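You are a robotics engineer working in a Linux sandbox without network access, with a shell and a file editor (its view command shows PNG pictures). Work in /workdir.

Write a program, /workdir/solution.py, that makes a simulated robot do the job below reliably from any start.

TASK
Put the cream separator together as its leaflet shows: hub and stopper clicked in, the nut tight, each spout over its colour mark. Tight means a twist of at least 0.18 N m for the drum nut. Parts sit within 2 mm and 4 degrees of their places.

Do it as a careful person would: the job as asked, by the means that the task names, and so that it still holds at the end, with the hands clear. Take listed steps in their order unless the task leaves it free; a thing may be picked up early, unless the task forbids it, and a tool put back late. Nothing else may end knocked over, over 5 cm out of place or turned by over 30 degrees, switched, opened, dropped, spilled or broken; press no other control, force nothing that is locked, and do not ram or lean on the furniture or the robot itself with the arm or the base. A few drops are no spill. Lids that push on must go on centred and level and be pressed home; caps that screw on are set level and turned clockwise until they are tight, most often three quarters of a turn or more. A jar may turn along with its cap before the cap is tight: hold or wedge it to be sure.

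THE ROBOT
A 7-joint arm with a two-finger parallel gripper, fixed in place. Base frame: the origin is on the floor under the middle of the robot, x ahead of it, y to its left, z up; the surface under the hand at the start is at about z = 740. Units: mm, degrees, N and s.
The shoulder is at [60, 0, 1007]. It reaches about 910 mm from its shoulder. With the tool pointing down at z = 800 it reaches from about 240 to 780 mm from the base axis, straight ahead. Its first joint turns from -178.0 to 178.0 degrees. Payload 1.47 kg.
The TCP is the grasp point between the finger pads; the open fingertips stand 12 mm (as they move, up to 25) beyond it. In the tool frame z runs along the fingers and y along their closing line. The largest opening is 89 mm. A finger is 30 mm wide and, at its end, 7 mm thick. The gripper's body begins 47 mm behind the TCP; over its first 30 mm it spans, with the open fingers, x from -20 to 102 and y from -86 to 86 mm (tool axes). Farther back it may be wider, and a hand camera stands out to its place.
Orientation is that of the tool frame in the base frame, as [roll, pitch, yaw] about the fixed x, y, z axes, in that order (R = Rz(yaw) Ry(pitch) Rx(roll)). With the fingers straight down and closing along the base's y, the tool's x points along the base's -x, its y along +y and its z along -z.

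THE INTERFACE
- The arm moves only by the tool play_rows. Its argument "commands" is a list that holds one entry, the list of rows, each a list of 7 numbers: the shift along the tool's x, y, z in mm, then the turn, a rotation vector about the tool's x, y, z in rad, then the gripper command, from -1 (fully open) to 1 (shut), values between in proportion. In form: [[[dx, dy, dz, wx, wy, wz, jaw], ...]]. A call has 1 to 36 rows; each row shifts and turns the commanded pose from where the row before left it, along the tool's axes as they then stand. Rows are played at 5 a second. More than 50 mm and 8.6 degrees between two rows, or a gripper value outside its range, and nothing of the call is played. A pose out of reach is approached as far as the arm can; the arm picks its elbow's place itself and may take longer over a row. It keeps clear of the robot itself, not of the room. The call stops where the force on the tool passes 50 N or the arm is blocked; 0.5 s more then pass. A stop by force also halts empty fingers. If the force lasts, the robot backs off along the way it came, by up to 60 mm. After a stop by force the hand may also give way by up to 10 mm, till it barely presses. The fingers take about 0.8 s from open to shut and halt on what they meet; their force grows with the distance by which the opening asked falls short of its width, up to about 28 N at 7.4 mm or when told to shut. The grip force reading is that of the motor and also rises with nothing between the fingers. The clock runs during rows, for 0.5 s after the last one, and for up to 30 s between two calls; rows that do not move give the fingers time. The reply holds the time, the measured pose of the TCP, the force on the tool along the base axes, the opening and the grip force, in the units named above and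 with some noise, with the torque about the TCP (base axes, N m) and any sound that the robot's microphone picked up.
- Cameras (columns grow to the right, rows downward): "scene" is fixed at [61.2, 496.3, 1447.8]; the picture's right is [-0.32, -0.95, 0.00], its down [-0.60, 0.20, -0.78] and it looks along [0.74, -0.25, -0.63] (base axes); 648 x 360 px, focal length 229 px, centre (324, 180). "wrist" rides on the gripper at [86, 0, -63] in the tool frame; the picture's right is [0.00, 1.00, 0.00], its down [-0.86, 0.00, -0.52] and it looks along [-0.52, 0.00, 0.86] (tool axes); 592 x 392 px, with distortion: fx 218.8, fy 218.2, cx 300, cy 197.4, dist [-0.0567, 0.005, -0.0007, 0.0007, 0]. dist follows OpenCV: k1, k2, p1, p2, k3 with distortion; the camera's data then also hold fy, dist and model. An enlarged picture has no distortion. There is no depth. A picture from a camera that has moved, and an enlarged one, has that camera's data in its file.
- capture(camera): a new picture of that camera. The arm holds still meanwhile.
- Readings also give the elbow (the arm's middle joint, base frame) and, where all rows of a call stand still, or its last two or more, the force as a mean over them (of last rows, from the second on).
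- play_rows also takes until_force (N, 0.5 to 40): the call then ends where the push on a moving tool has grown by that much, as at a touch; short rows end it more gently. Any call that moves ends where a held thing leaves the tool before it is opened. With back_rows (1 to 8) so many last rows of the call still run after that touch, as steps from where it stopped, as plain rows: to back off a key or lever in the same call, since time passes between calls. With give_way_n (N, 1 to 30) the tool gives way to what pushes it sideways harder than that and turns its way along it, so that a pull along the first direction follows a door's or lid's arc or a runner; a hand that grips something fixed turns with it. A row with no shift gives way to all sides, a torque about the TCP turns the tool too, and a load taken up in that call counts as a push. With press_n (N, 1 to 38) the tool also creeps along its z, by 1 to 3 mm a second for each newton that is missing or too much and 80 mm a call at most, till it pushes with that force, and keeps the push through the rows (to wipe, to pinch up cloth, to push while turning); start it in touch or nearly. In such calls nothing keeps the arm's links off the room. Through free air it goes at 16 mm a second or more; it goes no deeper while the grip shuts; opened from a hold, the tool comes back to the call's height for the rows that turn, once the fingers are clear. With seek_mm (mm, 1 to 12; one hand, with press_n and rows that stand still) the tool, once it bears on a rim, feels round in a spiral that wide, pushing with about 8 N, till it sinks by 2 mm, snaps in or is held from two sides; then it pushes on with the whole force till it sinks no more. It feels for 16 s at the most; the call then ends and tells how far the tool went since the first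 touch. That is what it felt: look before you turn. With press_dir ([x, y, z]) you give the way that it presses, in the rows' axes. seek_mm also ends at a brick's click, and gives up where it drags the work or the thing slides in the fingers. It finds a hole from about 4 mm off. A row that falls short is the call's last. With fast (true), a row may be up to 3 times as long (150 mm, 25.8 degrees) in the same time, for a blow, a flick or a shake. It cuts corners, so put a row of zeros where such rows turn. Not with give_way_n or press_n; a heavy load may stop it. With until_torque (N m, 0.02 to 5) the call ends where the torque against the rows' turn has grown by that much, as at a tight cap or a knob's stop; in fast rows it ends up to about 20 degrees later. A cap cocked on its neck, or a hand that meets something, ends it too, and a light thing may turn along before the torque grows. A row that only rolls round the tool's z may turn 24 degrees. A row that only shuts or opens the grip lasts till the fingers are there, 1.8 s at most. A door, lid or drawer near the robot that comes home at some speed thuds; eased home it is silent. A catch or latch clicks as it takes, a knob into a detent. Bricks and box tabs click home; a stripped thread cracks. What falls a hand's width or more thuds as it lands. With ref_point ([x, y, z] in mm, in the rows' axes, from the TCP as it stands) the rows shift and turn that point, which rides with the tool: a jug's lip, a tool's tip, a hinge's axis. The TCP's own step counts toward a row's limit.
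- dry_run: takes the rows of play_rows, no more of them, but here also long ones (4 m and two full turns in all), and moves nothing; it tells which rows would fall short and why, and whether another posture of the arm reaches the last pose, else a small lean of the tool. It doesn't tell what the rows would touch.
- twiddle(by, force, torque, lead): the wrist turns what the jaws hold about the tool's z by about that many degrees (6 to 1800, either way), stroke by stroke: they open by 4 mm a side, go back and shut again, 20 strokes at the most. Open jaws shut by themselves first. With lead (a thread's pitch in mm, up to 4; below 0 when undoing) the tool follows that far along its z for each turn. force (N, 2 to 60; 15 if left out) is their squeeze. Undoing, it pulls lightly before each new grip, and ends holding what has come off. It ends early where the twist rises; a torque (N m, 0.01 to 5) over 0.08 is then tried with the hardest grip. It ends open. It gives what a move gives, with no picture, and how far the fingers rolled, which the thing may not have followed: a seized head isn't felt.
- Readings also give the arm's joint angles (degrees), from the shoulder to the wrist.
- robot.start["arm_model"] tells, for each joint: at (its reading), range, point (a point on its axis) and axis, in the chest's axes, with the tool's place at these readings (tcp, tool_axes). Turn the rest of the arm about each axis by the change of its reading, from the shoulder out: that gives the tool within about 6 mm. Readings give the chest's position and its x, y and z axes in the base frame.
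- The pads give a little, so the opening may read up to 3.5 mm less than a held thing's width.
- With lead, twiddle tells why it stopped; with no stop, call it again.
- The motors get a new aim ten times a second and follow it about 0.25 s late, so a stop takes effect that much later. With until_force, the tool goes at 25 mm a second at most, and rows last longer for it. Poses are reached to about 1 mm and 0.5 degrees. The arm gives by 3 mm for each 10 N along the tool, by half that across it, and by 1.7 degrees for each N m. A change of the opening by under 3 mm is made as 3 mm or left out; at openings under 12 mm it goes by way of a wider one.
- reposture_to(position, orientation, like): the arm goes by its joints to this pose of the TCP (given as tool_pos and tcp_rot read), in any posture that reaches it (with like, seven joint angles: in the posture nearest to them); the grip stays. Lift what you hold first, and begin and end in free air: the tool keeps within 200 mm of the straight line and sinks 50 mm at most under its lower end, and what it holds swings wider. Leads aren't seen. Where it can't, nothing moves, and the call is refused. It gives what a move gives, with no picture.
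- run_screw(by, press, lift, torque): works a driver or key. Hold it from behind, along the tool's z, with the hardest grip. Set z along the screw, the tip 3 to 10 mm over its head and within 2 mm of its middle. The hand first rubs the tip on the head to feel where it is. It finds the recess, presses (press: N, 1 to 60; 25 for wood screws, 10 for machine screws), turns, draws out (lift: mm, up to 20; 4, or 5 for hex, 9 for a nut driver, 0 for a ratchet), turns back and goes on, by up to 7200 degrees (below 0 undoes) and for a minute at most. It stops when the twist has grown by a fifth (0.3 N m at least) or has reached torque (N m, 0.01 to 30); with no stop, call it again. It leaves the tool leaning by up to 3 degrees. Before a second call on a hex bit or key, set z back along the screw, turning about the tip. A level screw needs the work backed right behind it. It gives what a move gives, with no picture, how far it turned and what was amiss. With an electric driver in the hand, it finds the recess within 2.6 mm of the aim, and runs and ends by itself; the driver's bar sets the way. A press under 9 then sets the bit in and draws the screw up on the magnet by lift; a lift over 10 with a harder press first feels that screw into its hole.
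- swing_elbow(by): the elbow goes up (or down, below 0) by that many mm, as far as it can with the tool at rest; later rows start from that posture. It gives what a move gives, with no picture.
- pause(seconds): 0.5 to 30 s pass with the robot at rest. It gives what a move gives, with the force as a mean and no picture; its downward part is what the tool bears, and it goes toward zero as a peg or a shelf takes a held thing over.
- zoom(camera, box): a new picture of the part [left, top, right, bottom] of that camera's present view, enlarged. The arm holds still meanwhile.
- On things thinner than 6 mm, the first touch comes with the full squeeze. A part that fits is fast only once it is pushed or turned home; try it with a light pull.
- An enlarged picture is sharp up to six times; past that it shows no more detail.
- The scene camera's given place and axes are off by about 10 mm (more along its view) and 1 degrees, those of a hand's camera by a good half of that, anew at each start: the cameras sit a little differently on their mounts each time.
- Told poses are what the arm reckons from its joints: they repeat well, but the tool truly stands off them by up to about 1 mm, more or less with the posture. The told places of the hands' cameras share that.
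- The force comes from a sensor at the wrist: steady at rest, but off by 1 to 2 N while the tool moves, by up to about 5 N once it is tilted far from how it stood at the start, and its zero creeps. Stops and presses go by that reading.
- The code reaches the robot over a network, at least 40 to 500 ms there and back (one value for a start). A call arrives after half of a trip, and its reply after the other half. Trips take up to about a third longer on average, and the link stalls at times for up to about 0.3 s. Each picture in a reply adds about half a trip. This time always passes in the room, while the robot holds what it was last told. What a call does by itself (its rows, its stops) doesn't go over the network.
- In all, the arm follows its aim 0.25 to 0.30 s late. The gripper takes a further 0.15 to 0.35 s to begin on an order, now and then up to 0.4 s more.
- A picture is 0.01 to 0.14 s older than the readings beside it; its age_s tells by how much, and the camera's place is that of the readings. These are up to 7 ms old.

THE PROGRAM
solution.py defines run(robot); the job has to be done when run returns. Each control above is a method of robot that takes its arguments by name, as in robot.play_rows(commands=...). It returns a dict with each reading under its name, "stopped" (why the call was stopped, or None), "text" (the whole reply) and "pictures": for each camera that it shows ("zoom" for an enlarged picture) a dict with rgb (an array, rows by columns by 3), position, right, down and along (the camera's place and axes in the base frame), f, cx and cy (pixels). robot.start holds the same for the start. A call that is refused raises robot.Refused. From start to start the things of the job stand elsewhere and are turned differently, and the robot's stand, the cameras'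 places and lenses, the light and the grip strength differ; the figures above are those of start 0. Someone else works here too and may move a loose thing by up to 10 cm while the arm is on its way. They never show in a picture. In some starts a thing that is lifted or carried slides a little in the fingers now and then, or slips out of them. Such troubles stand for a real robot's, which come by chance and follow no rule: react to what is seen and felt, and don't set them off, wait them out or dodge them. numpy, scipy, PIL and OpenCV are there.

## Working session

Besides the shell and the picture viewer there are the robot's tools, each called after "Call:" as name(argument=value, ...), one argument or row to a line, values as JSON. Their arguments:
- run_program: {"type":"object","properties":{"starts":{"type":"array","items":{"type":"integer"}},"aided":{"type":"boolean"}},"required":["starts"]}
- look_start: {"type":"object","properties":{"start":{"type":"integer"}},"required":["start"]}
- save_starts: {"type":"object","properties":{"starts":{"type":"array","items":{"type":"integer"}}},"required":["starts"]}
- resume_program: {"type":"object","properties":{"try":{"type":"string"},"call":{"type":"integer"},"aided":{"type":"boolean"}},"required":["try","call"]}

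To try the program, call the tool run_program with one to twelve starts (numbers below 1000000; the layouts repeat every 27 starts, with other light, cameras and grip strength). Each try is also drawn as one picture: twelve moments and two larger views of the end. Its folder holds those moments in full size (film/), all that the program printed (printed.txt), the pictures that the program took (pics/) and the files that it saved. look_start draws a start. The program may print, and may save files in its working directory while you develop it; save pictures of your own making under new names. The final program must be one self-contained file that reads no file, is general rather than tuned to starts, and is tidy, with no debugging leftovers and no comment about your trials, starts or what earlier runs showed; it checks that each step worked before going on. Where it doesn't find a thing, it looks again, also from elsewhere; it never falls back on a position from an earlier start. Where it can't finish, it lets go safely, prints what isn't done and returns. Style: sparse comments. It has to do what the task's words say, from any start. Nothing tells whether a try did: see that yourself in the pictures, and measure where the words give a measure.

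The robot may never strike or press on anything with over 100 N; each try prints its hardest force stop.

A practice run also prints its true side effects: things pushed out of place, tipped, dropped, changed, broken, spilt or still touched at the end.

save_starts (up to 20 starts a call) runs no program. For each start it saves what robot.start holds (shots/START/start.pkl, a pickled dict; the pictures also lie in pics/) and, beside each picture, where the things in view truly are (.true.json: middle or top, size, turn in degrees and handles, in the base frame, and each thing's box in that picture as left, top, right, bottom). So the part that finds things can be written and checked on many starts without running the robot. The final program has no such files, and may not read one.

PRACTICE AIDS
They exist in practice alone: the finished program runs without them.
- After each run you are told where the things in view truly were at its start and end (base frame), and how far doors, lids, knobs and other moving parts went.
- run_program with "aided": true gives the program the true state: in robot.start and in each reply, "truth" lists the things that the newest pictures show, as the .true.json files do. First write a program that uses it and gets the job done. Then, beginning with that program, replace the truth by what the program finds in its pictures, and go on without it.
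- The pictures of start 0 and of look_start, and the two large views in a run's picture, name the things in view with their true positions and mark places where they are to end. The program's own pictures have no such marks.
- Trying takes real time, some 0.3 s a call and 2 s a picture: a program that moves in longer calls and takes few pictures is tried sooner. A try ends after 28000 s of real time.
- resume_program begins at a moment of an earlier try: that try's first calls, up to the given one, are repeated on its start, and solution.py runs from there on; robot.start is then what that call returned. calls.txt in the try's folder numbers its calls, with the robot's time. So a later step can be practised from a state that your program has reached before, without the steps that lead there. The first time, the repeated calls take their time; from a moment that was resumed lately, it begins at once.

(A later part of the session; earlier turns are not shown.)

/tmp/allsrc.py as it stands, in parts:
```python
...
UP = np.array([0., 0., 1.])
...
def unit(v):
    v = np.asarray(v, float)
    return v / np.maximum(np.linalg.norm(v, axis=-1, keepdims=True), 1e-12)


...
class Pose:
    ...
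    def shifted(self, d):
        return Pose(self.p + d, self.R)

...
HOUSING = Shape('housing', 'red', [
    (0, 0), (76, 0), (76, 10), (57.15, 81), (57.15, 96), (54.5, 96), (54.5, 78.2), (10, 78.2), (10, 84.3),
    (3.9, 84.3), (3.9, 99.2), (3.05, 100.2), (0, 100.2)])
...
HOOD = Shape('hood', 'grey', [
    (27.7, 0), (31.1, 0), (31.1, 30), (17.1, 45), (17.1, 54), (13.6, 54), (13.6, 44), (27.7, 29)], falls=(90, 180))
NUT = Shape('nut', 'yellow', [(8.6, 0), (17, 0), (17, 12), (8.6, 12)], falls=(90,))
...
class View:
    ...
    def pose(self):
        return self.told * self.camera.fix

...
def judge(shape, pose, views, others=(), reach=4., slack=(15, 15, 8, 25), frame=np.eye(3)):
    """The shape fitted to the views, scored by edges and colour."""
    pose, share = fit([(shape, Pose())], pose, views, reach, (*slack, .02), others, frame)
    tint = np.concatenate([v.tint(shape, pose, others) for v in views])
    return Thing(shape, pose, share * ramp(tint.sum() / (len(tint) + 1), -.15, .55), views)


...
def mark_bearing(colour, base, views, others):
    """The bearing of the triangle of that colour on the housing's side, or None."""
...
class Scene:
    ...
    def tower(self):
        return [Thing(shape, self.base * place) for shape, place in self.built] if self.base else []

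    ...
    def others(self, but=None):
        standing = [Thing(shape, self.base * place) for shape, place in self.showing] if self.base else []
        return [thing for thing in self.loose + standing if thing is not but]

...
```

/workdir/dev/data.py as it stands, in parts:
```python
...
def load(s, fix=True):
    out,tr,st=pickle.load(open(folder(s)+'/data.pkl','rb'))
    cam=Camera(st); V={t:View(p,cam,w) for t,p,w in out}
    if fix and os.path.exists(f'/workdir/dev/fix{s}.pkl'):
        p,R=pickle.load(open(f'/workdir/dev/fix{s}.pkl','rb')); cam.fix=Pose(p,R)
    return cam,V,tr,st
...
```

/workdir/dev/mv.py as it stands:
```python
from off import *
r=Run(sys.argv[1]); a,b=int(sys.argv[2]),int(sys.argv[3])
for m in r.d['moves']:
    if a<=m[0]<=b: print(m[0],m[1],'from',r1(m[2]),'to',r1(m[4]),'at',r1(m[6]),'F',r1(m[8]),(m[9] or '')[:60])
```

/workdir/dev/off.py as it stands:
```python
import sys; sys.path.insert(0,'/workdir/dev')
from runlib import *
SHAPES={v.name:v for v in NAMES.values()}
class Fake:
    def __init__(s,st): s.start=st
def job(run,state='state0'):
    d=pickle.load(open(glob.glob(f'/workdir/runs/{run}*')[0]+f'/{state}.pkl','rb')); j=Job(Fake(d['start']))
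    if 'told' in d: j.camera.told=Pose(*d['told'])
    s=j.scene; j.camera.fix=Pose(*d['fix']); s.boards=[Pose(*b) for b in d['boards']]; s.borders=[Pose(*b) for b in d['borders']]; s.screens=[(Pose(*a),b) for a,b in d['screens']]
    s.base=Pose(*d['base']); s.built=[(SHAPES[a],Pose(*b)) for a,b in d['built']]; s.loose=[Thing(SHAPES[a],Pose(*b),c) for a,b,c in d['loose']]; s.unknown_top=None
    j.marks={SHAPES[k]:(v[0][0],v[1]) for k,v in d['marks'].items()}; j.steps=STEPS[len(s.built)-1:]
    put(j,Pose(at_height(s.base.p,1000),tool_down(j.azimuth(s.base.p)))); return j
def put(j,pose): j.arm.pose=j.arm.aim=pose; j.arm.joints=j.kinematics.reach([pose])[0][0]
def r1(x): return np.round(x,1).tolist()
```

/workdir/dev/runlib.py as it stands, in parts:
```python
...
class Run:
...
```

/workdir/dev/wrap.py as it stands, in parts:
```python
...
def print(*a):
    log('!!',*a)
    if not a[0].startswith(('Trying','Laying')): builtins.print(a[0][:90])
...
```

```bash
cd /workdir; ./py dev/mv.py 055_start23 584 600; cat > /tmp/t.py <<'E'
import pickle
d=pickle.load(open('/workdir/runs/055_start23/pics.pkl','rb'))
for n,p,w,tr in d['pics']:
    if n>400 and tr:
        print(n,' '.join('%s %s y%s'%(t['name'][:7],t['centre'],t['yaw']) for t in tr if t['name'] in('skim milk spout','cream spout','float chamber','milk bowl','separator housing')))
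E
./py /tmp/t.py | cut -c1-220; sed -n 585,600p runs/055_start23/calls.txt | cut -c1-250
```

```text
585 move from [609.3, 306.1, 828.8] to [400.9, 404.9, 1012.9] at [400.6, 404.3, 1012.7] F [0.1, -0.1, -0.8] 
587 feel from [400.6, 404.3, 1012.7] to [405.7, 429.9, 987.6] at [406.6, 429.4, 987.3] F [0.0, -0.1, -0.7] 
589 feel from [406.6, 429.4, 987.3] to [405.8, 429.5, 980.6] at [405.9, 429.3, 980.6] F [0.1, 0.0, -0.7] 
591 move from [405.9, 429.3, 980.6] to [406.0, 429.3, 980.6] at [405.8, 429.3, 980.6] F [0.2, 0.1, -0.6] 
592 feel from [405.8, 429.3, 980.6] to [406.0, 429.3, 962.9] at [406.0, 428.8, 964.7] F [0.1, -0.1, -0.5] stopped in row 9: the force on the tool changed by as much a
597 move from [406.9, 432.3, 1020.1] to [469.5, 417.2, 1111.1] at [468.9, 417.0, 1112.1] F [0.1, 0.2, 0.5] 
599 move from [468.9, 417.0, 1112.1] to [382.8, 487.9, 1111.1] at [381.6, 488.4, 1111.7] F [0.1, -0.2, 0.9] 
412 separat [407.0, 428.0, 790.0] y-45.0 skim mi [477.0, 229.0, 771.0] y93.0 cream s [571.0, 96.0, 771.0] y35.0 float c [205.0, 814.0, 766.0] y46.0 milk bo [609.0, 304.0, 783.0] y-45.0
414 separat [407.0, 428.0, 790.0] y-45.0 skim mi [477.0, 229.0, 771.0] y93.0 cream s [571.0, 96.0, 771.0] y35.0 float c [205.0, 814.0, 766.0] y46.0 milk bo [609.0, 304.0, 783.0] y-45.0
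425 separat [407.0, 428.0, 790.0] y-45.0 skim mi [477.0, 229.0, 771.0] y93.0 cream s [571.0, 96.0, 771.0] y35.0 float c [205.0, 814.0, 766.0] y46.0 milk bo [609.0, 304.0, 783.0] y-45.0
427 separat [407.0, 428.0, 790.0] y-45.0 skim mi [477.0, 229.0, 771.0] y93.0 cream s [571.0, 96.0, 771.0] y35.0 float c [205.0, 814.0, 766.0] y46.0 milk bo [609.0, 304.0, 783.0] y-45.0
431 separat [407.0, 428.0, 790.0] y-45.0 skim mi [477.0, 229.0, 771.0] y93.0 cream s [571.0, 96.0, 771.0] y35.0 float c [205.0, 814.0, 766.0] y46.0 milk bo [609.0, 304.0, 783.0] y-45.0
439 separat [407.0, 428.0, 790.0] y-45.0 skim mi [378.0, 428.0, 964.0] y-87.0 cream s [571.0, 96.0, 771.0] y35.0 float c [205.0, 814.0, 766.0] y46.0 milk bo [610.0, 306.0, 783.0] y-45.0
441 separat [407.0, 428.0, 790.0] y-45.0 skim mi [378.0, 427.0, 937.0] y-88.0 cream s [571.0, 96.0, 771.0] y35.0 float c [205.0, 814.0, 766.0] y46.0 milk bo [610.0, 306.0, 783.0] y-45.0
443 separat [407.0, 428.0, 790.0] y-45.0 skim mi [378.0, 427.0, 867.0] y-88.0 cream s [571.0, 96.0, 771.0] y35.0 float c [205.0, 814.0, 766.0] y46.0 milk bo [610.0, 306.0, 783.0] y-45.0
448 separat [407.0, 428.0, 790.0] y-45.0 skim mi [379.0, 427.0, 851.0] y-87.0 cream s [571.0, 96.0, 771.0] y35.0 float c [205.0, 814.0, 766.0] y46.0 milk bo [610.0, 306.0, 783.0] y-45.0
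451 separat [407.0, 428.0, 790.0] y-45.0 skim mi [379.0, 427.0, 851.0] y-87.0 cream s [571.0, 96.0, 771.0] y35.0 float c [205.0, 814.0, 766.0] y46.0 milk bo [610.0, 306.0, 783.0] y-45.0
453 separat [407.0, 428.0, 790.0] y-45.0 skim mi [379.0, 427.0, 851.0] y-87.0 cream s [571.0, 96.0, 771.0] y35.0 float c [205.0, 814.0, 766.0] y46.0 milk bo [610.0, 306.0, 783.0] y-45.0
456 separat [407.0, 428.0, 790.0] y-45.0 skim mi [379.0, 427.0, 851.0] y-87.0 cream s [571.0, 96.0, 771.0] y35.0 float c [205.0, 814.0, 766.0] y46.0 milk bo [610.0, 306.0, 783.0] y-45.0
463 separat [407.0, 428.0, 790.0] y-45.0 skim mi [379.0, 427.0, 851.0] y-87.0 cream s [406.0, 376.0, 962.0] y1.0 float c [205.0, 814.0, 766.0] y46.0 milk bo [610.0, 306.0, 783.0] y-45.0
465 separat [407.0, 428.0, 790.0] y-45.0 skim mi [379.0, 427.0, 851.0] y-87.0 cream s [406.0, 401.0, 937.0] y1.0 float c [205.0, 814.0, 766.0] y46.0 milk bo [610.0, 306.0, 783.0] y-45.0
467 separat [407.0, 428.0, 790.0] y-45.0 skim mi [379.0, 427.0, 851.0] y-87.0 cream s [407.0, 401.0, 902.0] y1.0 float c [205.0, 814.0, 766.0] y46.0 milk bo [610.0, 306.0, 783.0] y-45.0
472 separat [407.0, 428.0, 790.0] y-45.0 skim mi [379.0, 427.0, 851.0] y-87.0 cream s [407.0, 401.0, 887.0] y1.0 float c [205.0, 814.0, 766.0] y46.0 milk bo [610.0, 306.0, 783.0] y-45.0
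475 separat [407.0, 428.0, 790.0] y-45.0 skim mi [379.0, 427.0, 851.0] y-87.0 cream s [407.0, 401.0, 887.0] y1.0 float c [205.0, 814.0, 766.0] y46.0 milk bo [610.0, 306.0, 783.0] y-45.0
477 separat [407.0, 428.0, 790.0] y-45.0 skim mi [379.0, 427.0, 851.0] y-87.0 cream s [407.0, 401.0, 887.0] y1.0 float c [205.0, 814.0, 766.0] y46.0 milk bo [610.0, 306.0, 783.0] y-45.0
479 separat [407.0, 428.0, 790.0] y-45.0 skim mi [379.0, 427.0, 851.0] y-87.0 cream s [407.0, 401.0, 887.0] y1.0 float c [205.0, 814.0, 766.0] y46.0 milk bo [610.0, 306.0, 783.0] y-45.0
502 separat [407.0, 428.0, 790.0] y-45.0 skim mi [379.0, 427.0, 851.0] y-87.0 cream s [407.0, 400.0, 887.0] y1.0 float c [205.0, 814.0, 766.0] y46.0 milk bo [610.0, 306.0, 783.0] y-45.0
504 separat [407.0, 428.0, 790.0] y-45.0 skim mi [379.0, 427.0, 851.0] y-87.0 cream s [407.0, 400.0, 887.0] y1.0 float c [205.0, 814.0, 766.0] y46.0 milk bo [610.0, 306.0, 783.0] y-45.0
508 separat [407.0, 428.0, 790.0] y-45.0 skim mi [379.0, 427.0, 851.0] y-87.0 cream s [407.0, 400.0, 887.0] y1.0 float c [205.0, 814.0, 766.0] y46.0 milk bo [610.0, 306.0, 783.0] y-45.0
515 separat [407.0, 428.0, 790.0] y-45.0 skim mi [379.0, 427.0, 851.0] y-87.0 cream s [407.0, 400.0, 887.0] y1.0 float c [382.0, 382.0, 968.0] y6.0 milk bo [610.0, 306.0, 783.0] y-45.0
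517 separat [407.0, 428.0, 790.0] y-45.0 skim mi [379.0, 427.0, 851.0] y-87.0 cream s [407.0, 400.0, 887.0] y1.0 float c [406.0, 428.0, 940.0] y6.0 milk bo [610.0, 306.0, 783.0] y-45.0
519 separat [407.0, 428.0, 790.0] y-45.0 skim mi [379.0, 427.0, 851.0] y-87.0 cream s [407.0, 400.0, 887.0] y1.0 float c [405.0, 428.0, 933.0] y6.0 milk bo [610.0, 306.0, 783.0] y-45.0
524 separat [407.0, 428.0, 790.0] y-45.0 skim mi [379.0, 427.0, 851.0] y-87.0 cream s [407.0, 400.0, 887.0] y1.0 float c [406.0, 428.0, 918.0] y6.0 milk bo [610.0, 306.0, 783.0] y-45.0
527 separat [407.0, 428.0, 790.0] y-45.0 skim mi [379.0, 427.0, 851.0] y-87.0 cream s [407.0, 400.0, 887.0] y1.0 float c [406.0, 428.0, 918.0] y6.0 milk bo [610.0, 306.0, 783.0] y-45.0
529 separat [407.0, 428.0, 790.0] y-45.0 skim mi [379.0, 427.0, 851.0] y-87.0 cream s [407.0, 400.0, 887.0] y1.0 float c [406.0, 428.0, 918.0] y6.0 milk bo [610.0, 306.0, 783.0] y-45.0
533 separat [407.0, 428.0, 790.0] y-45.0 skim mi [379.0, 427.0, 851.0] y-87.0 cream s [407.0, 400.0, 887.0] y1.0 float c [406.0, 428.0, 918.0] y6.0 milk bo [610.0, 306.0, 783.0] y-45.0
540 separat [407.0, 428.0, 790.0] y-45.0 skim mi [379.0, 427.0, 851.0] y-87.0 cream s [407.0, 400.0, 887.0] y1.0 float c [406.0, 428.0, 918.0] y6.0 milk bo [610.0, 306.0, 783.0] y-45.0
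542 separat [407.0, 428.0, 790.0] y-45.0 skim mi [379.0, 427.0, 851.0] y-87.0 cream s [407.0, 400.0, 887.0] y1.0 float c [406.0, 428.0, 918.0] y6.0 milk bo [610.0, 306.0, 783.0] y-45.0
547 separat [407.0, 428.0, 790.0] y-45.0 skim mi [379.0, 427.0, 851.0] y-87.0 cream s [407.0, 400.0, 887.0] y1.0 float c [406.0, 428.0, 918.0] y6.0 milk bo [610.0, 306.0, 783.0] y-45.0
550 separat [407.0, 428.0, 790.0] y-45.0 skim mi [379.0, 427.0, 851.0] y-87.0 cream s [407.0, 400.0, 887.0] y1.0 float c [406.0, 428.0, 918.0] y6.0 milk bo [610.0, 306.0, 783.0] y-45.0
552 separat [407.0, 428.0, 790.0] y-45.0 skim mi [379.0, 427.0, 851.0] y-87.0 cream s [407.0, 400.0, 887.0] y1.0 float c [406.0, 428.0, 918.0] y6.0 milk bo [610.0, 306.0, 783.0] y-45.0
574 separat [407.0, 428.0, 790.0] y-45.0 skim mi [379.0, 427.0, 851.0] y-87.0 cream s [407.0, 400.0, 887.0] y1.0 float c [406.0, 428.0, 918.0] y6.0 milk bo [610.0, 306.0, 783.0] y-45.0
576 separat [407.0, 428.0, 790.0] y-45.0 skim mi [379.0, 427.0, 851.0] y-87.0 cream s [407.0, 400.0, 887.0] y1.0 float c [406.0, 428.0, 918.0] y6.0 milk bo [610.0, 306.0, 783.0] y-45.0
579 separat [407.0, 428.0, 790.0] y-45.0 skim mi [379.0, 427.0, 851.0] y-87.0 cream s [407.0, 400.0, 887.0] y1.0 float c [406.0, 428.0, 918.0] y6.0 milk bo [610.0, 306.0, 783.0] y-45.0
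586 separat [407.0, 428.0, 790.0] y-45.0 skim mi [379.0, 427.0, 851.0] y-87.0 cream s [407.0, 400.0, 887.0] y1.0 float c [406.0, 428.0, 918.0] y6.0 milk bo [401.0, 403.0, 1008.0] y-25.0
588 separat [407.0, 428.0, 790.0] y-45.0 skim mi [379.0, 427.0, 851.0] y-87.0 cream s [407.0, 400.0, 887.0] y1.0 float c [406.0, 428.0, 918.0] y6.0 milk bo [407.0, 428.0, 983.0] y-25.0
590 separat [407.0, 428.0, 790.0] y-45.0 skim mi [379.0, 427.0, 851.0] y-87.0 cream s [407.0, 400.0, 887.0] y1.0 float c [406.0, 428.0, 918.0] y6.0 milk bo [406.0, 428.0, 976.0] y-25.0
595 separat [407.0, 428.0, 790.0] y-45.0 skim mi [379.0, 430.0, 851.0] y-95.0 cream s [404.0, 401.0, 887.0] y-6.0 float c [407.0, 428.0, 918.0] y-4.0 milk bo [407.0, 428.0, 961.0] y-25.0
598 separat [407.0, 428.0, 790.0] y-45.0 skim mi [379.0, 430.0, 851.0] y-95.0 cream s [404.0, 401.0, 887.0] y-6.0 float c [407.0, 428.0, 918.0] y-4.0 milk bo [407.0, 428.0, 961.0] y-25.0
600 separat [407.0, 428.0, 790.0] y-45.0 skim mi [379.0, 430.0, 851.0] y-95.0 cream s [404.0, 401.0, 887.0] y-6.0 float c [407.0, 428.0, 918.0] y-4.0 milk bo [407.0, 428.0, 961.0] y-25.0
604 separat [407.0, 428.0, 790.0] y-45.0 skim mi [379.0, 430.0, 851.0] y-95.0 cream s [404.0, 401.0, 887.0] y-6.0 float c [407.0, 428.0, 918.0] y-4.0 milk bo [407.0, 428.0, 961.0] y-25.0
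606 separat [407.0, 428.0, 790.0] y-45.0 skim mi [379.0, 430.0, 851.0] y-95.0 cream s [404.0, 401.0, 887.0] y-6.0 float c [407.0, 428.0, 918.0] y-4.0 milk bo [407.0, 428.0, 961.0] y-25.0
614 separat [407.0, 428.0, 790.0] y-45.0 skim mi [379.0, 430.0, 851.0] y-95.0 cream s [404.0, 401.0, 887.0] y-6.0 float c [407.0, 428.0, 918.0] y-4.0 milk bo [407.0, 428.0, 961.0] y-25.0
616 separat [407.0, 428.0, 790.0] y-45.0 skim mi [379.0, 430.0, 851.0] y-95.0 cream s [404.0, 401.0, 887.0] y-6.0 float c [407.0, 428.0, 918.0] y-4.0 milk bo [407.0, 428.0, 961.0] y-25.0
621 separat [407.0, 428.0, 790.0] y-45.0 skim mi [379.0, 430.0, 851.0] y-95.0 cream s [404.0, 401.0, 887.0] y-6.0 float c [406.0, 428.0, 918.0] y-4.0 milk bo [405.0, 429.0, 961.0] y-25.0
657 separat [407.0, 428.0, 790.0] y-45.0 skim mi [379.0, 430.0, 851.0] y-95.0 cream s [404.0, 401.0, 887.0] y-6.0 float c [407.0, 428.0, 918.0] y-4.0 milk bo [406.0, 429.0, 961.0] y-25.0
659 separat [407.0, 428.0, 790.0] y-45.0 skim mi [379.0, 430.0, 851.0] y-95.0 cream s [404.0, 401.0, 887.0] y-6.0 float c [407.0, 428.0, 918.0] y-4.0 milk bo [406.0, 429.0, 961.0] y-25.0
673 separat [407.0, 428.0, 790.0] y-45.0 skim mi [379.0, 430.0, 851.0] y-95.0 cream s [404.0, 401.0, 887.0] y-6.0 float c [407.0, 428.0, 918.0] y-4.0 milk bo [407.0, 428.0, 961.0] y-25.0
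675 separat [407.0, 428.0, 790.0] y-45.0 skim mi [379.0, 430.0, 851.0] y-95.0 cream s [404.0, 401.0, 887.0] y-6.0 float c [407.0, 428.0, 918.0] y-4.0 milk bo [407.0, 428.0, 961.0] y-25.0
685 separat [407.0, 428.0, 790.0] y-45.0 skim mi [379.0, 430.0, 851.0] y-95.0 cream s [404.0, 401.0, 887.0] y-6.0 float c [407.0, 428.0, 918.0] y-4.0 milk bo [407.0, 428.0, 961.0] y-25.0
687 separat [407.0, 428.0, 790.0] y-45.0 skim mi [379.0, 430.0, 851.0] y-95.0 cream s [404.0, 401.0, 887.0] y-6.0 float c [407.0, 428.0, 918.0] y-4.0 milk bo [407.0, 428.0, 961.0] y-25.0
585 1580.3 s play_rows
586 1580.7 s zoom
587 1585.4 s play_rows
588 1585.7 s zoom
589 1589.0 s play_rows
590 1589.3 s zoom
591 1591.2 s play_rows
592 1594.2 s play_rows
593 1595.7 s play_rows
594 1598.5 s play_rows
595 1598.8 s zoom
596 1601.4 s play_rows
597 1606.8 s play_rows
598 1607.2 s zoom
599 1614.5 s play_rows
600 1614.8 s zoom
```

```bash
cd /workdir; for r in runs/0{38,44,49,55}_*; do echo "$r $(grep -a ' mark ' $r/log.txt | sed 's/.*rel//' | uniq | tr '\n' ' ')"; done; dev/lg 055_start23 405 432 | cut -c1-160; cat dev/runlib.py dev/off.py; cat src/c_vision.py
```

```text
runs/038_start1  -44.5  45.8 
runs/038_start20  -44.9  44.6 
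runs/038_start3  -44.9  44.2 
runs/038_start5 
runs/044_start0  -44.8  45.4 
runs/044_start11 
runs/044_start18  -44.9  45.1 
runs/044_start2  -44.9  44.9 
runs/044_start4  -44.9  45.3 
runs/044_start5 
runs/049_start0  -44.9  45.2 
runs/049_start10 
runs/049_start12  -45.5  44.2 
runs/049_start13  -45.1  45.0 
runs/049_start18 
runs/049_start5 
runs/049_start6 
runs/049_start7 
runs/049_start8 
runs/049_start9  -45.2  44.9 
runs/055_start10 
runs/055_start11 
runs/055_start13  -45.3  44.4 
runs/055_start14  -44.9  44.9 
runs/055_start15 
runs/055_start18  -45.5  44.2 
runs/055_start23  -42.5  45.0 
runs/055_start5 
runs/055_start7 
runs/055_start8 
[407] twist True
[414] tower True 0.53 [405.3,427.9,740.2] err [-1.7,-0.1,0.3] tilt 0.0/0
[414] gauge [(-51,39),(54,39)] err [-1.5,-0.0,0.3] hood -0.5-0.3
[420] touch 162.0 +0.4
[421] == MOUNTED nut 150 call 421
[427] tower True 0.37 [405.6,428.8,740.2] err [-1.4,0.8,0.3] tilt 0.0/0
[427] gauge [(-140,39),(128,40)] err [-1.5,0.5,0.3] t hood +0.0-2.7
[427] mark 182.5 rel -42.5
[427] plan skim milk spout cost 6.6 w 4.6 lean 16 tool tilt 16 [392.6,229.1,802.8]
[431] confirm skim milk spout moved 1.1 0.78 err [-1.4,-0.9,0.0] tilt 0.0/0 yaw 0.5
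import sys; sys.path.insert(0,'/workdir/dev')
from tools import *
NAMES={'separator housing':HOUSING,'rubber gasket':GASKET,'cone disc':DISC,'long necked disc':NECKED,'drum hood':HOOD,'skim milk spout':SKIM,'cream spout':CREAM,'float chamber':CHAMBER,'hollow float':FLOAT,'milk bowl':BOWL,'drum nut':NUT,'drum hub':HUB,'milk stopper':STOPPER}
class Run:
    def __init__(s,name):
        s.dir=glob.glob(f'/workdir/runs/{name}*')[0]; s.d=d=pickle.load(open(s.dir+'/pics.pkl','rb'))
        s.cam=Camera(d['start']); s.cam.fix=Pose(*d['fix']); s.cam.told=Pose(*d['told']) if 'told' in d else s.cam.told; s.pics={n:(p,w,t) for n,p,w,t in d['pics']}; s.cache={}
    def __getitem__(s,n):
        if n not in s.cache: s.cache[n]=View(s.pics[n][0],s.cam,s.pics[n][1])
        return s.cache[n]
    def truth(s,n,shape,near=None):
        c=[t for t in s.pics[n][2] or [] if NAMES.get(t['name']) is shape]
        if not c: return None
        if near is not None: c.sort(key=lambda t:norm(np.array(t['centre'])-near))
        t=c[0]; m=np.array(t['centre'],float)-(27.5*heading(t['yaw']-90) if shape.has_chute else 0)
        R=turn(UP,t['yaw']-90); return Thing(shape,Pose(m-R@shape.middle,R),t['tilt'])
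def refine(build,x0,obs,slack=(5,5,5,3,3),rounds=4,prior=.05):
    """obs: list of [view,pose,others]; build(x)->Shape"""
    x=np.array(x0,float)
    for it in range(rounds):
        sh=build(x); sc=[]
        for o in obs:
            o[1],s=fit([(sh,Pose())],o[1],[o[0]],2. if it==0 else 1.,slack,o[2] if len(o)>2 else ()); sc.append(s)
        H=np.eye(len(x))*prior; g=-prior*(x-x0)
        for o in obs:
            v,po=o[:2]; sh=build(x); p,d,e,w,c=v.misfit(sh,po,1.,o[2] if len(o)>2 else ()); k=w*c*robust(e,1.2); J=[]
            if len(p)<12: continue
            for i in range(len(x)):
                y=x.copy(); y[i]+=.02; s2=build(y); q=po(s2.edges(po.local(v.pose.p))[0]); j=np.argmin(norm(p[:,None]-q[None]),1); dd=q[j]-p
                J.append(np.where(norm(dd)<.1,np.sum(dd*d,1)/.02,0))
            J=np.array(J).T; A=np.c_[d,np.cross(p-po.p,d)]; AA=A.T@(A*k[:,None])+np.diag(np.r_[1/np.square(slack[:3]),1/np.radians([slack[3],slack[3],slack[4]])**2])*.1
            B=J.T@(A*k[:,None]); H+=J.T@(J*k[:,None])-B@np.linalg.solve(AA,B.T); g+=J.T@(k*e)-B@np.linalg.solve(AA,A.T@(k*e))
        x=x+np.linalg.solve(H,g); print(x.round(2),'sd',(.3/np.sqrt(np.diag(H))).round(2),'score %.3f'%np.mean(sc))
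    return x
def refine_all(sh,obs,slack=(3,3,1.,2,1),rounds=4):
    rs=sorted(set(sh.a[:,0])-{0}); zs=sorted(set(sh.a[:,1])-{0,sh.height}); x0=np.array(rs+zs)
    def build(x):
        R=dict(zip(rs,x[:len(rs)])); Z=dict(zip(zs,x[len(rs):]))
        return Shape(sh.name,sh.colour,[(R.get(r,r),Z.get(z,z)) for r,z in sh.a],sh.bars.tolist(),sh.bar_frame)
    import io,contextlib
    b=io.StringIO()
    with contextlib.redirect_stdout(b): x=refine(build,x0,obs,slack,rounds,prior=1.)
    L=b.getvalue().split('score '); print(sh.name,len(obs),L[1][:5],L[-1][:5],' '.join('%s%g%+.2f'%('r' if i<len(rs) else 'z',a,d) for i,(a,d) in enumerate(zip(x0,x-x0)) if abs(d)>.08))
    return build(x)
def joint(build,x0,views,reaches=(5,4,3,2,1.5,1,1),others=lambda v:[]):
    x=np.array(x0,float)
    for reach in reaches:
        items=build(x); alts=[]
        for i in range(len(x)):
            y=x.copy(); y[i]+=.01; alts.append(build(y))
        H=np.eye(len(x))*.02; g=np.zeros(len(x))
        for v in views:
            for k,(sh,po) in enumerate(items):
                p,d,e,w,c=v.misfit(sh,po,reach,items[:k]+items[k+1:]+others(v))
                if len(p)<3: continue
                kk=w*c*robust(e,reach*1.2); J=[]
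                for alt in alts:
                    s2,p2=alt[k]; q=p2(s2.edges(p2.local(v.pose.p))[0]); dd=q[np.argmin(norm(p[:,None]-q[None]),1)]-p
                    J.append(np.where(norm(dd)<.1,np.sum(dd*d,1)/.01,0))
                J=np.array(J).T; H+=J.T@(J*kk[:,None]); g+=J.T@(kk*e)
        x=x+np.linalg.solve(H,g)
    print(x.round(1).tolist(),'sd',(.5/np.sqrt(np.diag(H))).round(1).tolist()); return x
import sys; sys.path.insert(0,'/workdir/dev')
from runlib import *
SHAPES={v.name:v for v in NAMES.values()}
class Fake:
    def __init__(s,st): s.start=st
def job(run,state='state0'):
    d=pickle.load(open(glob.glob(f'/workdir/runs/{run}*')[0]+f'/{state}.pkl','rb')); j=Job(Fake(d['start']))
    if 'told' in d: j.camera.told=Pose(*d['told'])
    s=j.scene; j.camera.fix=Pose(*d['fix']); s.boards=[Pose(*b) for b in d['boards']]; s.borders=[Pose(*b) for b in d['borders']]; s.screens=[(Pose(*a),b) for a,b in d['screens']]
    s.base=Pose(*d['base']); s.built=[(SHAPES[a],Pose(*b)) for a,b in d['built']]; s.loose=[Thing(SHAPES[a],Pose(*b),c) for a,b,c in d['loose']]; s.unknown_top=None
    j.marks={SHAPES[k]:(v[0][0],v[1]) for k,v in d['marks'].items()}; j.steps=STEPS[len(s.built)-1:]
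    put(j,Pose(at_height(s.base.p,1000),tool_down(j.azimuth(s.base.p)))); return j
def put(j,pose): j.arm.pose=j.arm.aim=pose; j.arm.joints=j.kinematics.reach([pose])[0][0]
def r1(x): return np.round(x,1).tolist()

# ---------------------------------------------------------------- pictures and edge fitting

def finger_tip(opening):
    """How far the finger tips stand beyond the TCP."""
    return np.sqrt(55. ** 2 - (opening / 2 - 9) ** 2) - 30.04


def hand_boxes(opening):
    """The gripper in the tool frame: four boxes for the fingers' ends, then the rest."""
    y, z = opening / 2, finger_tip(opening)
    pairs = [[(-15, y, z - 39), (15, y + 7, z)], [(-8, y + 7, z - 39), (8, y + 13, z - 9)],
             [(-14, y - 1, z - 58), (14, y + 19, z - 39)], [(-7, y + 19, z - 70), (7, y + 31, z - 47)],
             [(-7, y + 31, z - 105), (7, y + 43, z - 58)], [(-14, min(y, 16), -50), (14, y + 5, z - 52)]]
    boxes = []
    for low, high in pairs:
        boxes += [[low, high], [(low[0], -high[1], low[2]), (high[0], -low[1], high[2])]]
    boxes += [[(-22, -51, -90), (22, 51, -47)], [(-32, -51, -175), (32, 51, -90)],
              [(-52, -19, -115), (-22, 19, -73)], [(72, -17, -95), (112, 17, -55)],
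              [(30, -8, -125), (80, 8, -85)], [(-44, -44, -290), (44, 44, -175)]]
    return np.array(boxes, float)


def finger_ends(opening):
    """Points on the edges of the fingers, near their ends."""
    rim = [(x, 0) for x in range(-15, 16, 5)] + list(product((-15, 15), (4, 8, 13)))
    return np.array([(x, side * (opening / 2 + y), finger_tip(opening) - back)
                     for (x, back), y, side in product(rim, (0, 7), (-1, 1))])


def ramp(x, low, high):
    return np.clip((x - low) / (high - low), 0, 1)


def sample(image, uv):
    count = np.size(uv) // 2
    flat = np.zeros((count // 256 + 1, 256, 2), np.float32)
    flat.reshape(-1, 2)[:count] = np.reshape(uv, (-1, 2))
    out = cv2.remap(image, flat, None, cv2.INTER_LINEAR, borderMode=cv2.BORDER_REPLICATE)
    return out.reshape(-1, *image.shape[2:])[:count].reshape(np.shape(uv)[:-1] + image.shape[2:])


class Camera:
    """The wrist camera's place on the tool: as told, and the correction found for it."""

    def __init__(self, start):
        self.picture = start['pictures']['wrist']
        self.told = reported_pose(start).inverse() * picture_pose(self.picture)
        self.fix = Pose()

    @property
    def mount(self):
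        return self.told * self.fix

    def register(self, shots):
        """From pairs of a tool reading and a picture's pose: the told mount, and the fixed offset between the two."""
        def solve(errors):
            A = np.vstack([np.c_[tool.R, np.eye(3)] for tool, _ in shots] + [np.diag([.1] * 5 + [1.5])])
            return np.linalg.lstsq(A, np.r_[np.ravel(errors), np.zeros(6)], rcond=None)[0].reshape(2, 3)

        own, common = solve([rotvec(eye.R @ (tool.R @ self.told.R).T) for tool, eye in shots])
        self.told.R = spin(own) @ self.told.R
        own, shift = solve([(eye * self.told.inverse()).p - tool.p for tool, eye in shots])
        self.told.p += own
        return Pose(shift, spin(common))

    def box(self, tool, points, most=6.):
        """The part of the camera's picture that holds the points."""
        pic = self.picture
        h, w = pic['rgb'].shape[:2]
        p = (tool * self.mount).local(points)
        xy = np.clip(p[:, :2] / np.maximum(p[:, 2:], 1), -1.6, 1.6)
        r = np.sum(xy ** 2, 1, keepdims=True)
        uv = xy * (1 + pic['dist'][0] * r + pic['dist'][1] * r * r) * pic['f'] + [pic['cx'], pic['cy']]
        low, high = np.clip(uv.min(0), 0, [w, h]), np.clip(uv.max(0), 0, [w, h])
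        half = np.array([w, h]) / 2 * max(1 / most, np.max((high - low) / [w, h]))
        centre = np.clip((low + high) / 2, half, [w, h] - half)
        return [int(round(x)) for x in (*(centre - half), *(centre + half))]


def reported_pose(reply):
    return Pose(reply['tool_pos'], Rotation.from_euler('xyz', reply['tcp_rot'], degrees=True).as_matrix())


def picture_pose(pic):
    axes = np.c_[pic['right'], pic['down'], pic['along']]
    return Pose(pic['position'], Rotation.from_matrix(axes).as_matrix())


class View:
    def __init__(self, pic, camera, opening):
        self.camera, self.rgb = camera, pic['rgb']
        self.told = picture_pose(pic)
        self.f, self.centre = pic['f'], np.array([pic['cx'], pic['cy']]) - .5
        self.size = np.array(self.rgb.shape[1::-1])
        self.hand = hand_boxes(opening + 3.6)[:13] + np.array([-1.2, 1.2])[:, None]
        self.smooth = cv2.GaussianBlur(np.float32(self.rgb), (0, 0), .9)
        self.spread = {}
        self.grain = max(1., 2.5 * float(np.median(norm(self.smooth[:, 2:] - self.smooth[:, :-2]))) / 2)

    @property
    def pose(self):
        return self.told * self.camera.fix

    @property
    def tool(self):
        return self.told * self.camera.told.inverse()

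    @cached_property
    def clear(self):
        """Where the gripper does not hide the scene."""
        mask = np.ones(self.rgb.shape[:2], np.float32)
        for box in self.tool(corners(self.hand)):
            box = box[self.pose.local(box)[:, 2] > 5]
            if len(box) > 2:
                cv2.fillConvexPoly(mask, cv2.convexHull(np.int32(self.project(box))), 0)
        return cv2.copyMakeBorder(cv2.erode(mask, np.ones((5, 5)))[2:-2, 2:-2], 2, 2, 2, 2, cv2.BORDER_CONSTANT)

    @cached_property
    def colours(self):
        """How much each pixel is of each colour; "warm" is wood and yellow alike."""
        a, b = np.moveaxis(np.log((self.smooth[..., ::2] + 22) / (self.smooth[..., 1:2] + 22)), -1, 0)
        red, blue = ramp(a + .2 * b, .26, .4), ramp(b - a, .1, .35)
        green = ramp(-a - .1 * b, -.02, .05) * (1 - blue)
        warm = ramp(a - .25 * b, .3, .4) * (1 - red)
        grey = (1 - red) * (1 - blue) * (1 - green) * (1 - warm)
        yellow = warm * (1 - .6 * ramp(a + .2 * b, .12, .2))
        names = 'red', 'blue', 'green', 'grey', 'yellow', 'warm'
        return dict(zip(names, np.uint8(255 * self.clear * [red, blue, green, grey, yellow, warm])))

    def colour(self, name, points):
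        return sample(self.colours[name], self.project(points)) / 255

    def directions(self, blur):
        """The picture's edges as vectors of twice their angle, spread over some pixels."""
        if blur not in self.spread:
            gy, gx = np.gradient(self.smooth, axis=(0, 1))
            xx, xy, yy = (np.sum(g, -1) for g in (gx * gx, gx * gy, gy * gy))
            field = np.dstack([yy - xx, -2 * xy]) / (xx + yy + (3 * self.grain) ** 2)[..., None]
            self.spread[blur] = np.dstack([cv2.GaussianBlur(field * self.clear[..., None], (0, 0), blur), self.clear])
        return self.spread[blur]

    def likeness(self, shape, axis, middles):
        """For many places at once: the edges and the colour that agree with the shape, and the share in view."""
        camera = self.pose
        ray = camera.p - middles
        side = unit(np.cross(axis, ray))
        frames = np.stack([np.cross(side, axis), side, np.broadcast_to(axis, side.shape)], 1) @ camera.R
        q = shape.sketch(angle(ray, axis)) @ np.float32(frames) + np.float32(camera.local(middles))[:, None]
        uv = q[..., :2] / np.maximum(q[..., 2:], 1) * np.float32(self.f) + np.float32(self.centre)
        x, y = np.moveaxis(uv[:, 44:88] - uv[:, :44], -1, 0)
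        found = sample(self.directions(max(1, round(2 * np.median(self.f / norm(ray))))), uv[:, :44])
        edges = (found[..., 0] * (x * x - y * y) + found[..., 1] * 2 * x * y) / (x * x + y * y + 1e-9)
        seen, tint = found[..., 2].mean(1), sample(self.colours[shape.colour], uv[:, 88:]).mean(1) / 255
        return np.array([edges.mean(1), tint, seen]) * (seen > .4)

    def tint(self, shape, pose, others=()):
        """The colour's agreement at each visible spot of the shape's surface."""
        p = pose(shape.surface(pose.local(self.pose.p)))
        return self.colour(shape.colour, p[self.shows(p, others)])

    def project(self, points):
        p = self.pose.local(points)
        return p[..., :2] / np.maximum(p[..., 2:], 1) * self.f + self.centre

    def ray(self, uv):
        xy = (np.asarray(uv, float) - self.centre) / self.f
        return np.concatenate([xy, np.ones_like(xy[..., :1])], -1) @ self.pose.R.T

    def on_level(self, uv, z):
        d, eye = self.ray(uv), self.pose.p
        return eye + d * ((z - eye[2]) / np.minimum(d[..., 2:], -1e-3))

    def scale(self, point):
        return self.f / max(self.pose.local(point)[2], 20)

    def shows(self, points, others=()):
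        uv, eye = self.project(points), self.pose.p
        seen = np.all((uv > 3) & (uv < self.size - 4), 1) & (self.pose.local(points)[:, 2] > 10)
        seen &= ~boxes_block(self.hand, self.tool.local(points), self.tool.local(eye))
        for shape, pose in others:
            offset, rays = pose(shape.middle) - eye, unit(points - eye)
            near = seen & (offset @ offset - (rays @ offset) ** 2 < shape.extent ** 2)
            if near.any():
                seen[near] = ~shape.blocks(pose.local(points[near]), pose.local(eye))
        return seen

    def outline(self, shape, pose, others=()):
        """The shape's visible edges: points, pixels, normals in the picture and weights."""
        p, t, w = shape.edges(pose.local(self.pose.p))
        p, t = pose(p), t @ pose.R.T
        seen = self.shows(p, others)
        p, t, w = p[seen], t[seen], w[seen]
        uv = self.project(p)
        along = self.project(p + .1 * t) - uv
        length = np.minimum(norm(along) / (.1 * self.scale(pose(shape.middle))), 1)
        return p, uv, unit(along[:, ::-1] * [1, -1]), w * length

    def nearest_edge(self, uv, normal, reach):
        """For each pixel, the offset along its normal to the likeliest edge, and its clarity."""
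        steps = np.arange(-int(reach) - 3, int(reach) + 4.)
        side = normal[:, None, ::-1] * [-1.5, 1.5]
        line = uv[:, None] + normal[:, None] * steps[:, None]
        left, middle, right = (sample(self.smooth, line + k * side) for k in (-1, 0, 1))
        mean = (left + middle + right) / 3
        across = norm(mean[:, 2:] - mean[:, :-2]) / 2
        along = norm(right - left)[:, 1:-1] / 3
        before, here, after = across[:, :-2], across[:, 1:-1], across[:, 2:]
        peak = (here >= before) & (here > after) & (here > 1.7 * along[:, 1:-1])
        offset = steps[2:-2] + .5 * (before - after) / np.minimum(before - 2 * here + after, -1e-6)
        clarity = peak * here ** 2 / (here ** 2 + (2 * self.grain) ** 2)
        merit = clarity * here ** .3 * np.exp(-np.minimum((offset / reach) ** 2, 30))
        best = np.arange(len(uv)), merit.argmax(1)
        return np.where(peak[best], offset[best], 0), clarity[best]

    def misfit(self, shape, pose, reach, others=()):
        """Edge points, the directions in which they are measured, their errors (mm) and weights."""
        p, uv, normal, w = self.outline(shape, pose, others)
        if len(p) < 3:
            return np.zeros((0, 3)), np.zeros((0, 3)), np.zeros(0), np.zeros(0), np.zeros(0)
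        camera = self.pose
        offset, clarity = self.nearest_edge(uv, normal, max(reach * self.scale(pose(shape.middle)), 1.8))
        q = camera.local(p)
        direction = np.c_[normal, -np.sum(normal * q[:, :2], 1) / q[:, 2]] @ camera.R.T
        return p, direction, offset * q[:, 2] / self.f, w, clarity


class SceneView(View):
    """The fixed camera's picture at the start."""

    def __init__(self, start, camera):
        super().__init__(start['pictures']['scene'], camera, 0)
        self.clear = np.pad(np.ones(self.size[::-1] - 4, np.float32), 2)


def robust(error, reach):
    return 1 / (1 + (error / (.5 * reach)) ** 2) ** 2


def fit(parts, pose, views, reach, slack, others=(), frame=np.eye(3)):
    """Draws a rigid group of (shape, place) onto the edges in the views; returns its pose and the share found.

    `slack` is how far it is expected to move: mm along the axes of `frame`, then degrees of tilt and of spin.
    """
    first, pivot = pose, np.mean([place(shape.middle) for shape, place in parts], 0)
    stiff, own = np.zeros((6, 6)), np.outer(pose.axis, pose.axis)
    stiff[:3, :3] = frame @ np.diag(1 / np.square(slack[:3])) @ frame.T
    stiff[3:, 3:] = (np.eye(3) - own) / np.radians(slack[3]) ** 2 + own / np.radians(slack[4]) ** 2
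    for now in (reach, reach, .6 * reach, .4 * reach, max(.25 * reach, .6), .6):
        centre, placed = pose(pivot), [(shape, pose * place) for shape, place in parts]
        rows = [v.misfit(*part, now, [*others, *placed[:i], *placed[i + 1:]])
                for v in views for i, part in enumerate(placed)]
        p, d, error, w, clarity = map(np.concatenate, zip(*rows))
        if len(p) < 12:
            return pose, 0.
        J = np.c_[d, np.cross(p - centre, d)]
        moved = np.r_[centre - first(pivot), rotvec(pose.R @ first.R.T)]
        x = np.zeros(6)
        for spread in (2, 1, .7):
            k = w * clarity * robust(error - J @ x, max(spread * now, .6)) / max(now, .8) ** 2
            x = np.linalg.solve(J.T @ (J * k[:, None]) + stiff, J.T @ (k * error) - stiff @ moved)
        pose = pose.turned(spin(x[3:]), centre).shifted(x[:3])
    near = max(.45, .7 / max(v.scale(centre) for v in views))
    return pose, float(np.sum(w * clarity * np.exp(-((error - J @ x) / near) ** 2 / 2)) / (w.sum() + 3))
```

```bash
cd /workdir; cat > /tmp/t.py <<'E'
from off import *
R=Run('055_start23'); j=job('055_start23','state421'); s=j.scene
for n in (412,414,425,427):
    v=R[n]; ac=unit(np.cross(UP,v.pose.p-s.base.p))
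    out=[]
    for d in (0,-2,2):
        t=judge(HOUSING,s.base.shifted(ac*d),[v],[x for x in s.others() if x.shape is not HOUSING],2.5,(2,2,.02,.01))
        out.append('%.2f %.1f'%(t.score,(t.pose.p-s.base.p)@ac))
    for th in s.tower:
        if th.shape in (HOOD,NUT):
            t=judge(*th,[v],[],2.5,(2,2,.02,.01)); out.append('%s %.2f %.1f'%(th.shape.name,t.score,(t.pose.p-th.pose.p)@ac))
    print(n,r1(v.pose.p),r1(ac),out,R.pics[n][0].get('age_s'))
    for c in('grey','yellow'): print('   ',c,mark_bearing(c,s.base,[v],s.loose+s.tower[1:]))
E
./py /tmp/t.py; ./py dev/mv.py 055_start23 421 428; ls runs/055_start23/ | grep o42
```

```text
412 [583.8, 428.0, 1039.9] [-0.0, 1.0, 0.0] ['0.46 -0.0', '0.46 -0.1', '0.46 0.1', 'hood 0.43 0.0', 'nut 0.70 -0.1'] 0.03
    grey None
    yellow None
414 [358.8, 600.2, 1041.5] [-1.0, -0.3, 0.0] ['0.49 -0.0', '0.49 -0.1', '0.49 0.1', 'hood 0.42 0.0', 'nut 0.71 0.2'] 0.024
    grey None
    yellow None
425 [408.2, 250.4, 1040.6] [1.0, 0.0, -0.0] ['0.46 0.1', '0.45 0.0', '0.45 0.1', 'hood 0.40 0.3', 'nut 0.69 0.1'] 0.017
    grey None
    yellow 270.0217596031459
427 [221.0, 430.4, 1036.0] [-0.0, -1.0, 0.0] ['0.48 2.3', '0.21 -1.0', '0.48 2.3', 'hood 0.37 1.9', 'nut 0.54 1.6'] 0.029
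    grey 182.0350570042686
    yellow None
421 move from [404.9, 428.1, 927.5] to [405.5, 428.0, 937.1] at [405.5, 428.0, 936.7] F [0.4, 0.2, 0.3] 
424 move from [405.7, 428.1, 936.8] to [411.7, 350.8, 1016.4] at [412.2, 351.2, 1015.8] F [0.2, 0.5, -0.1] 
426 move from [412.2, 351.2, 1015.8] to [227.6, 434.2, 932.0] at [227.1, 434.3, 932.5] F [0.6, 0.5, 0.3] 
o427_tower.jpg
```

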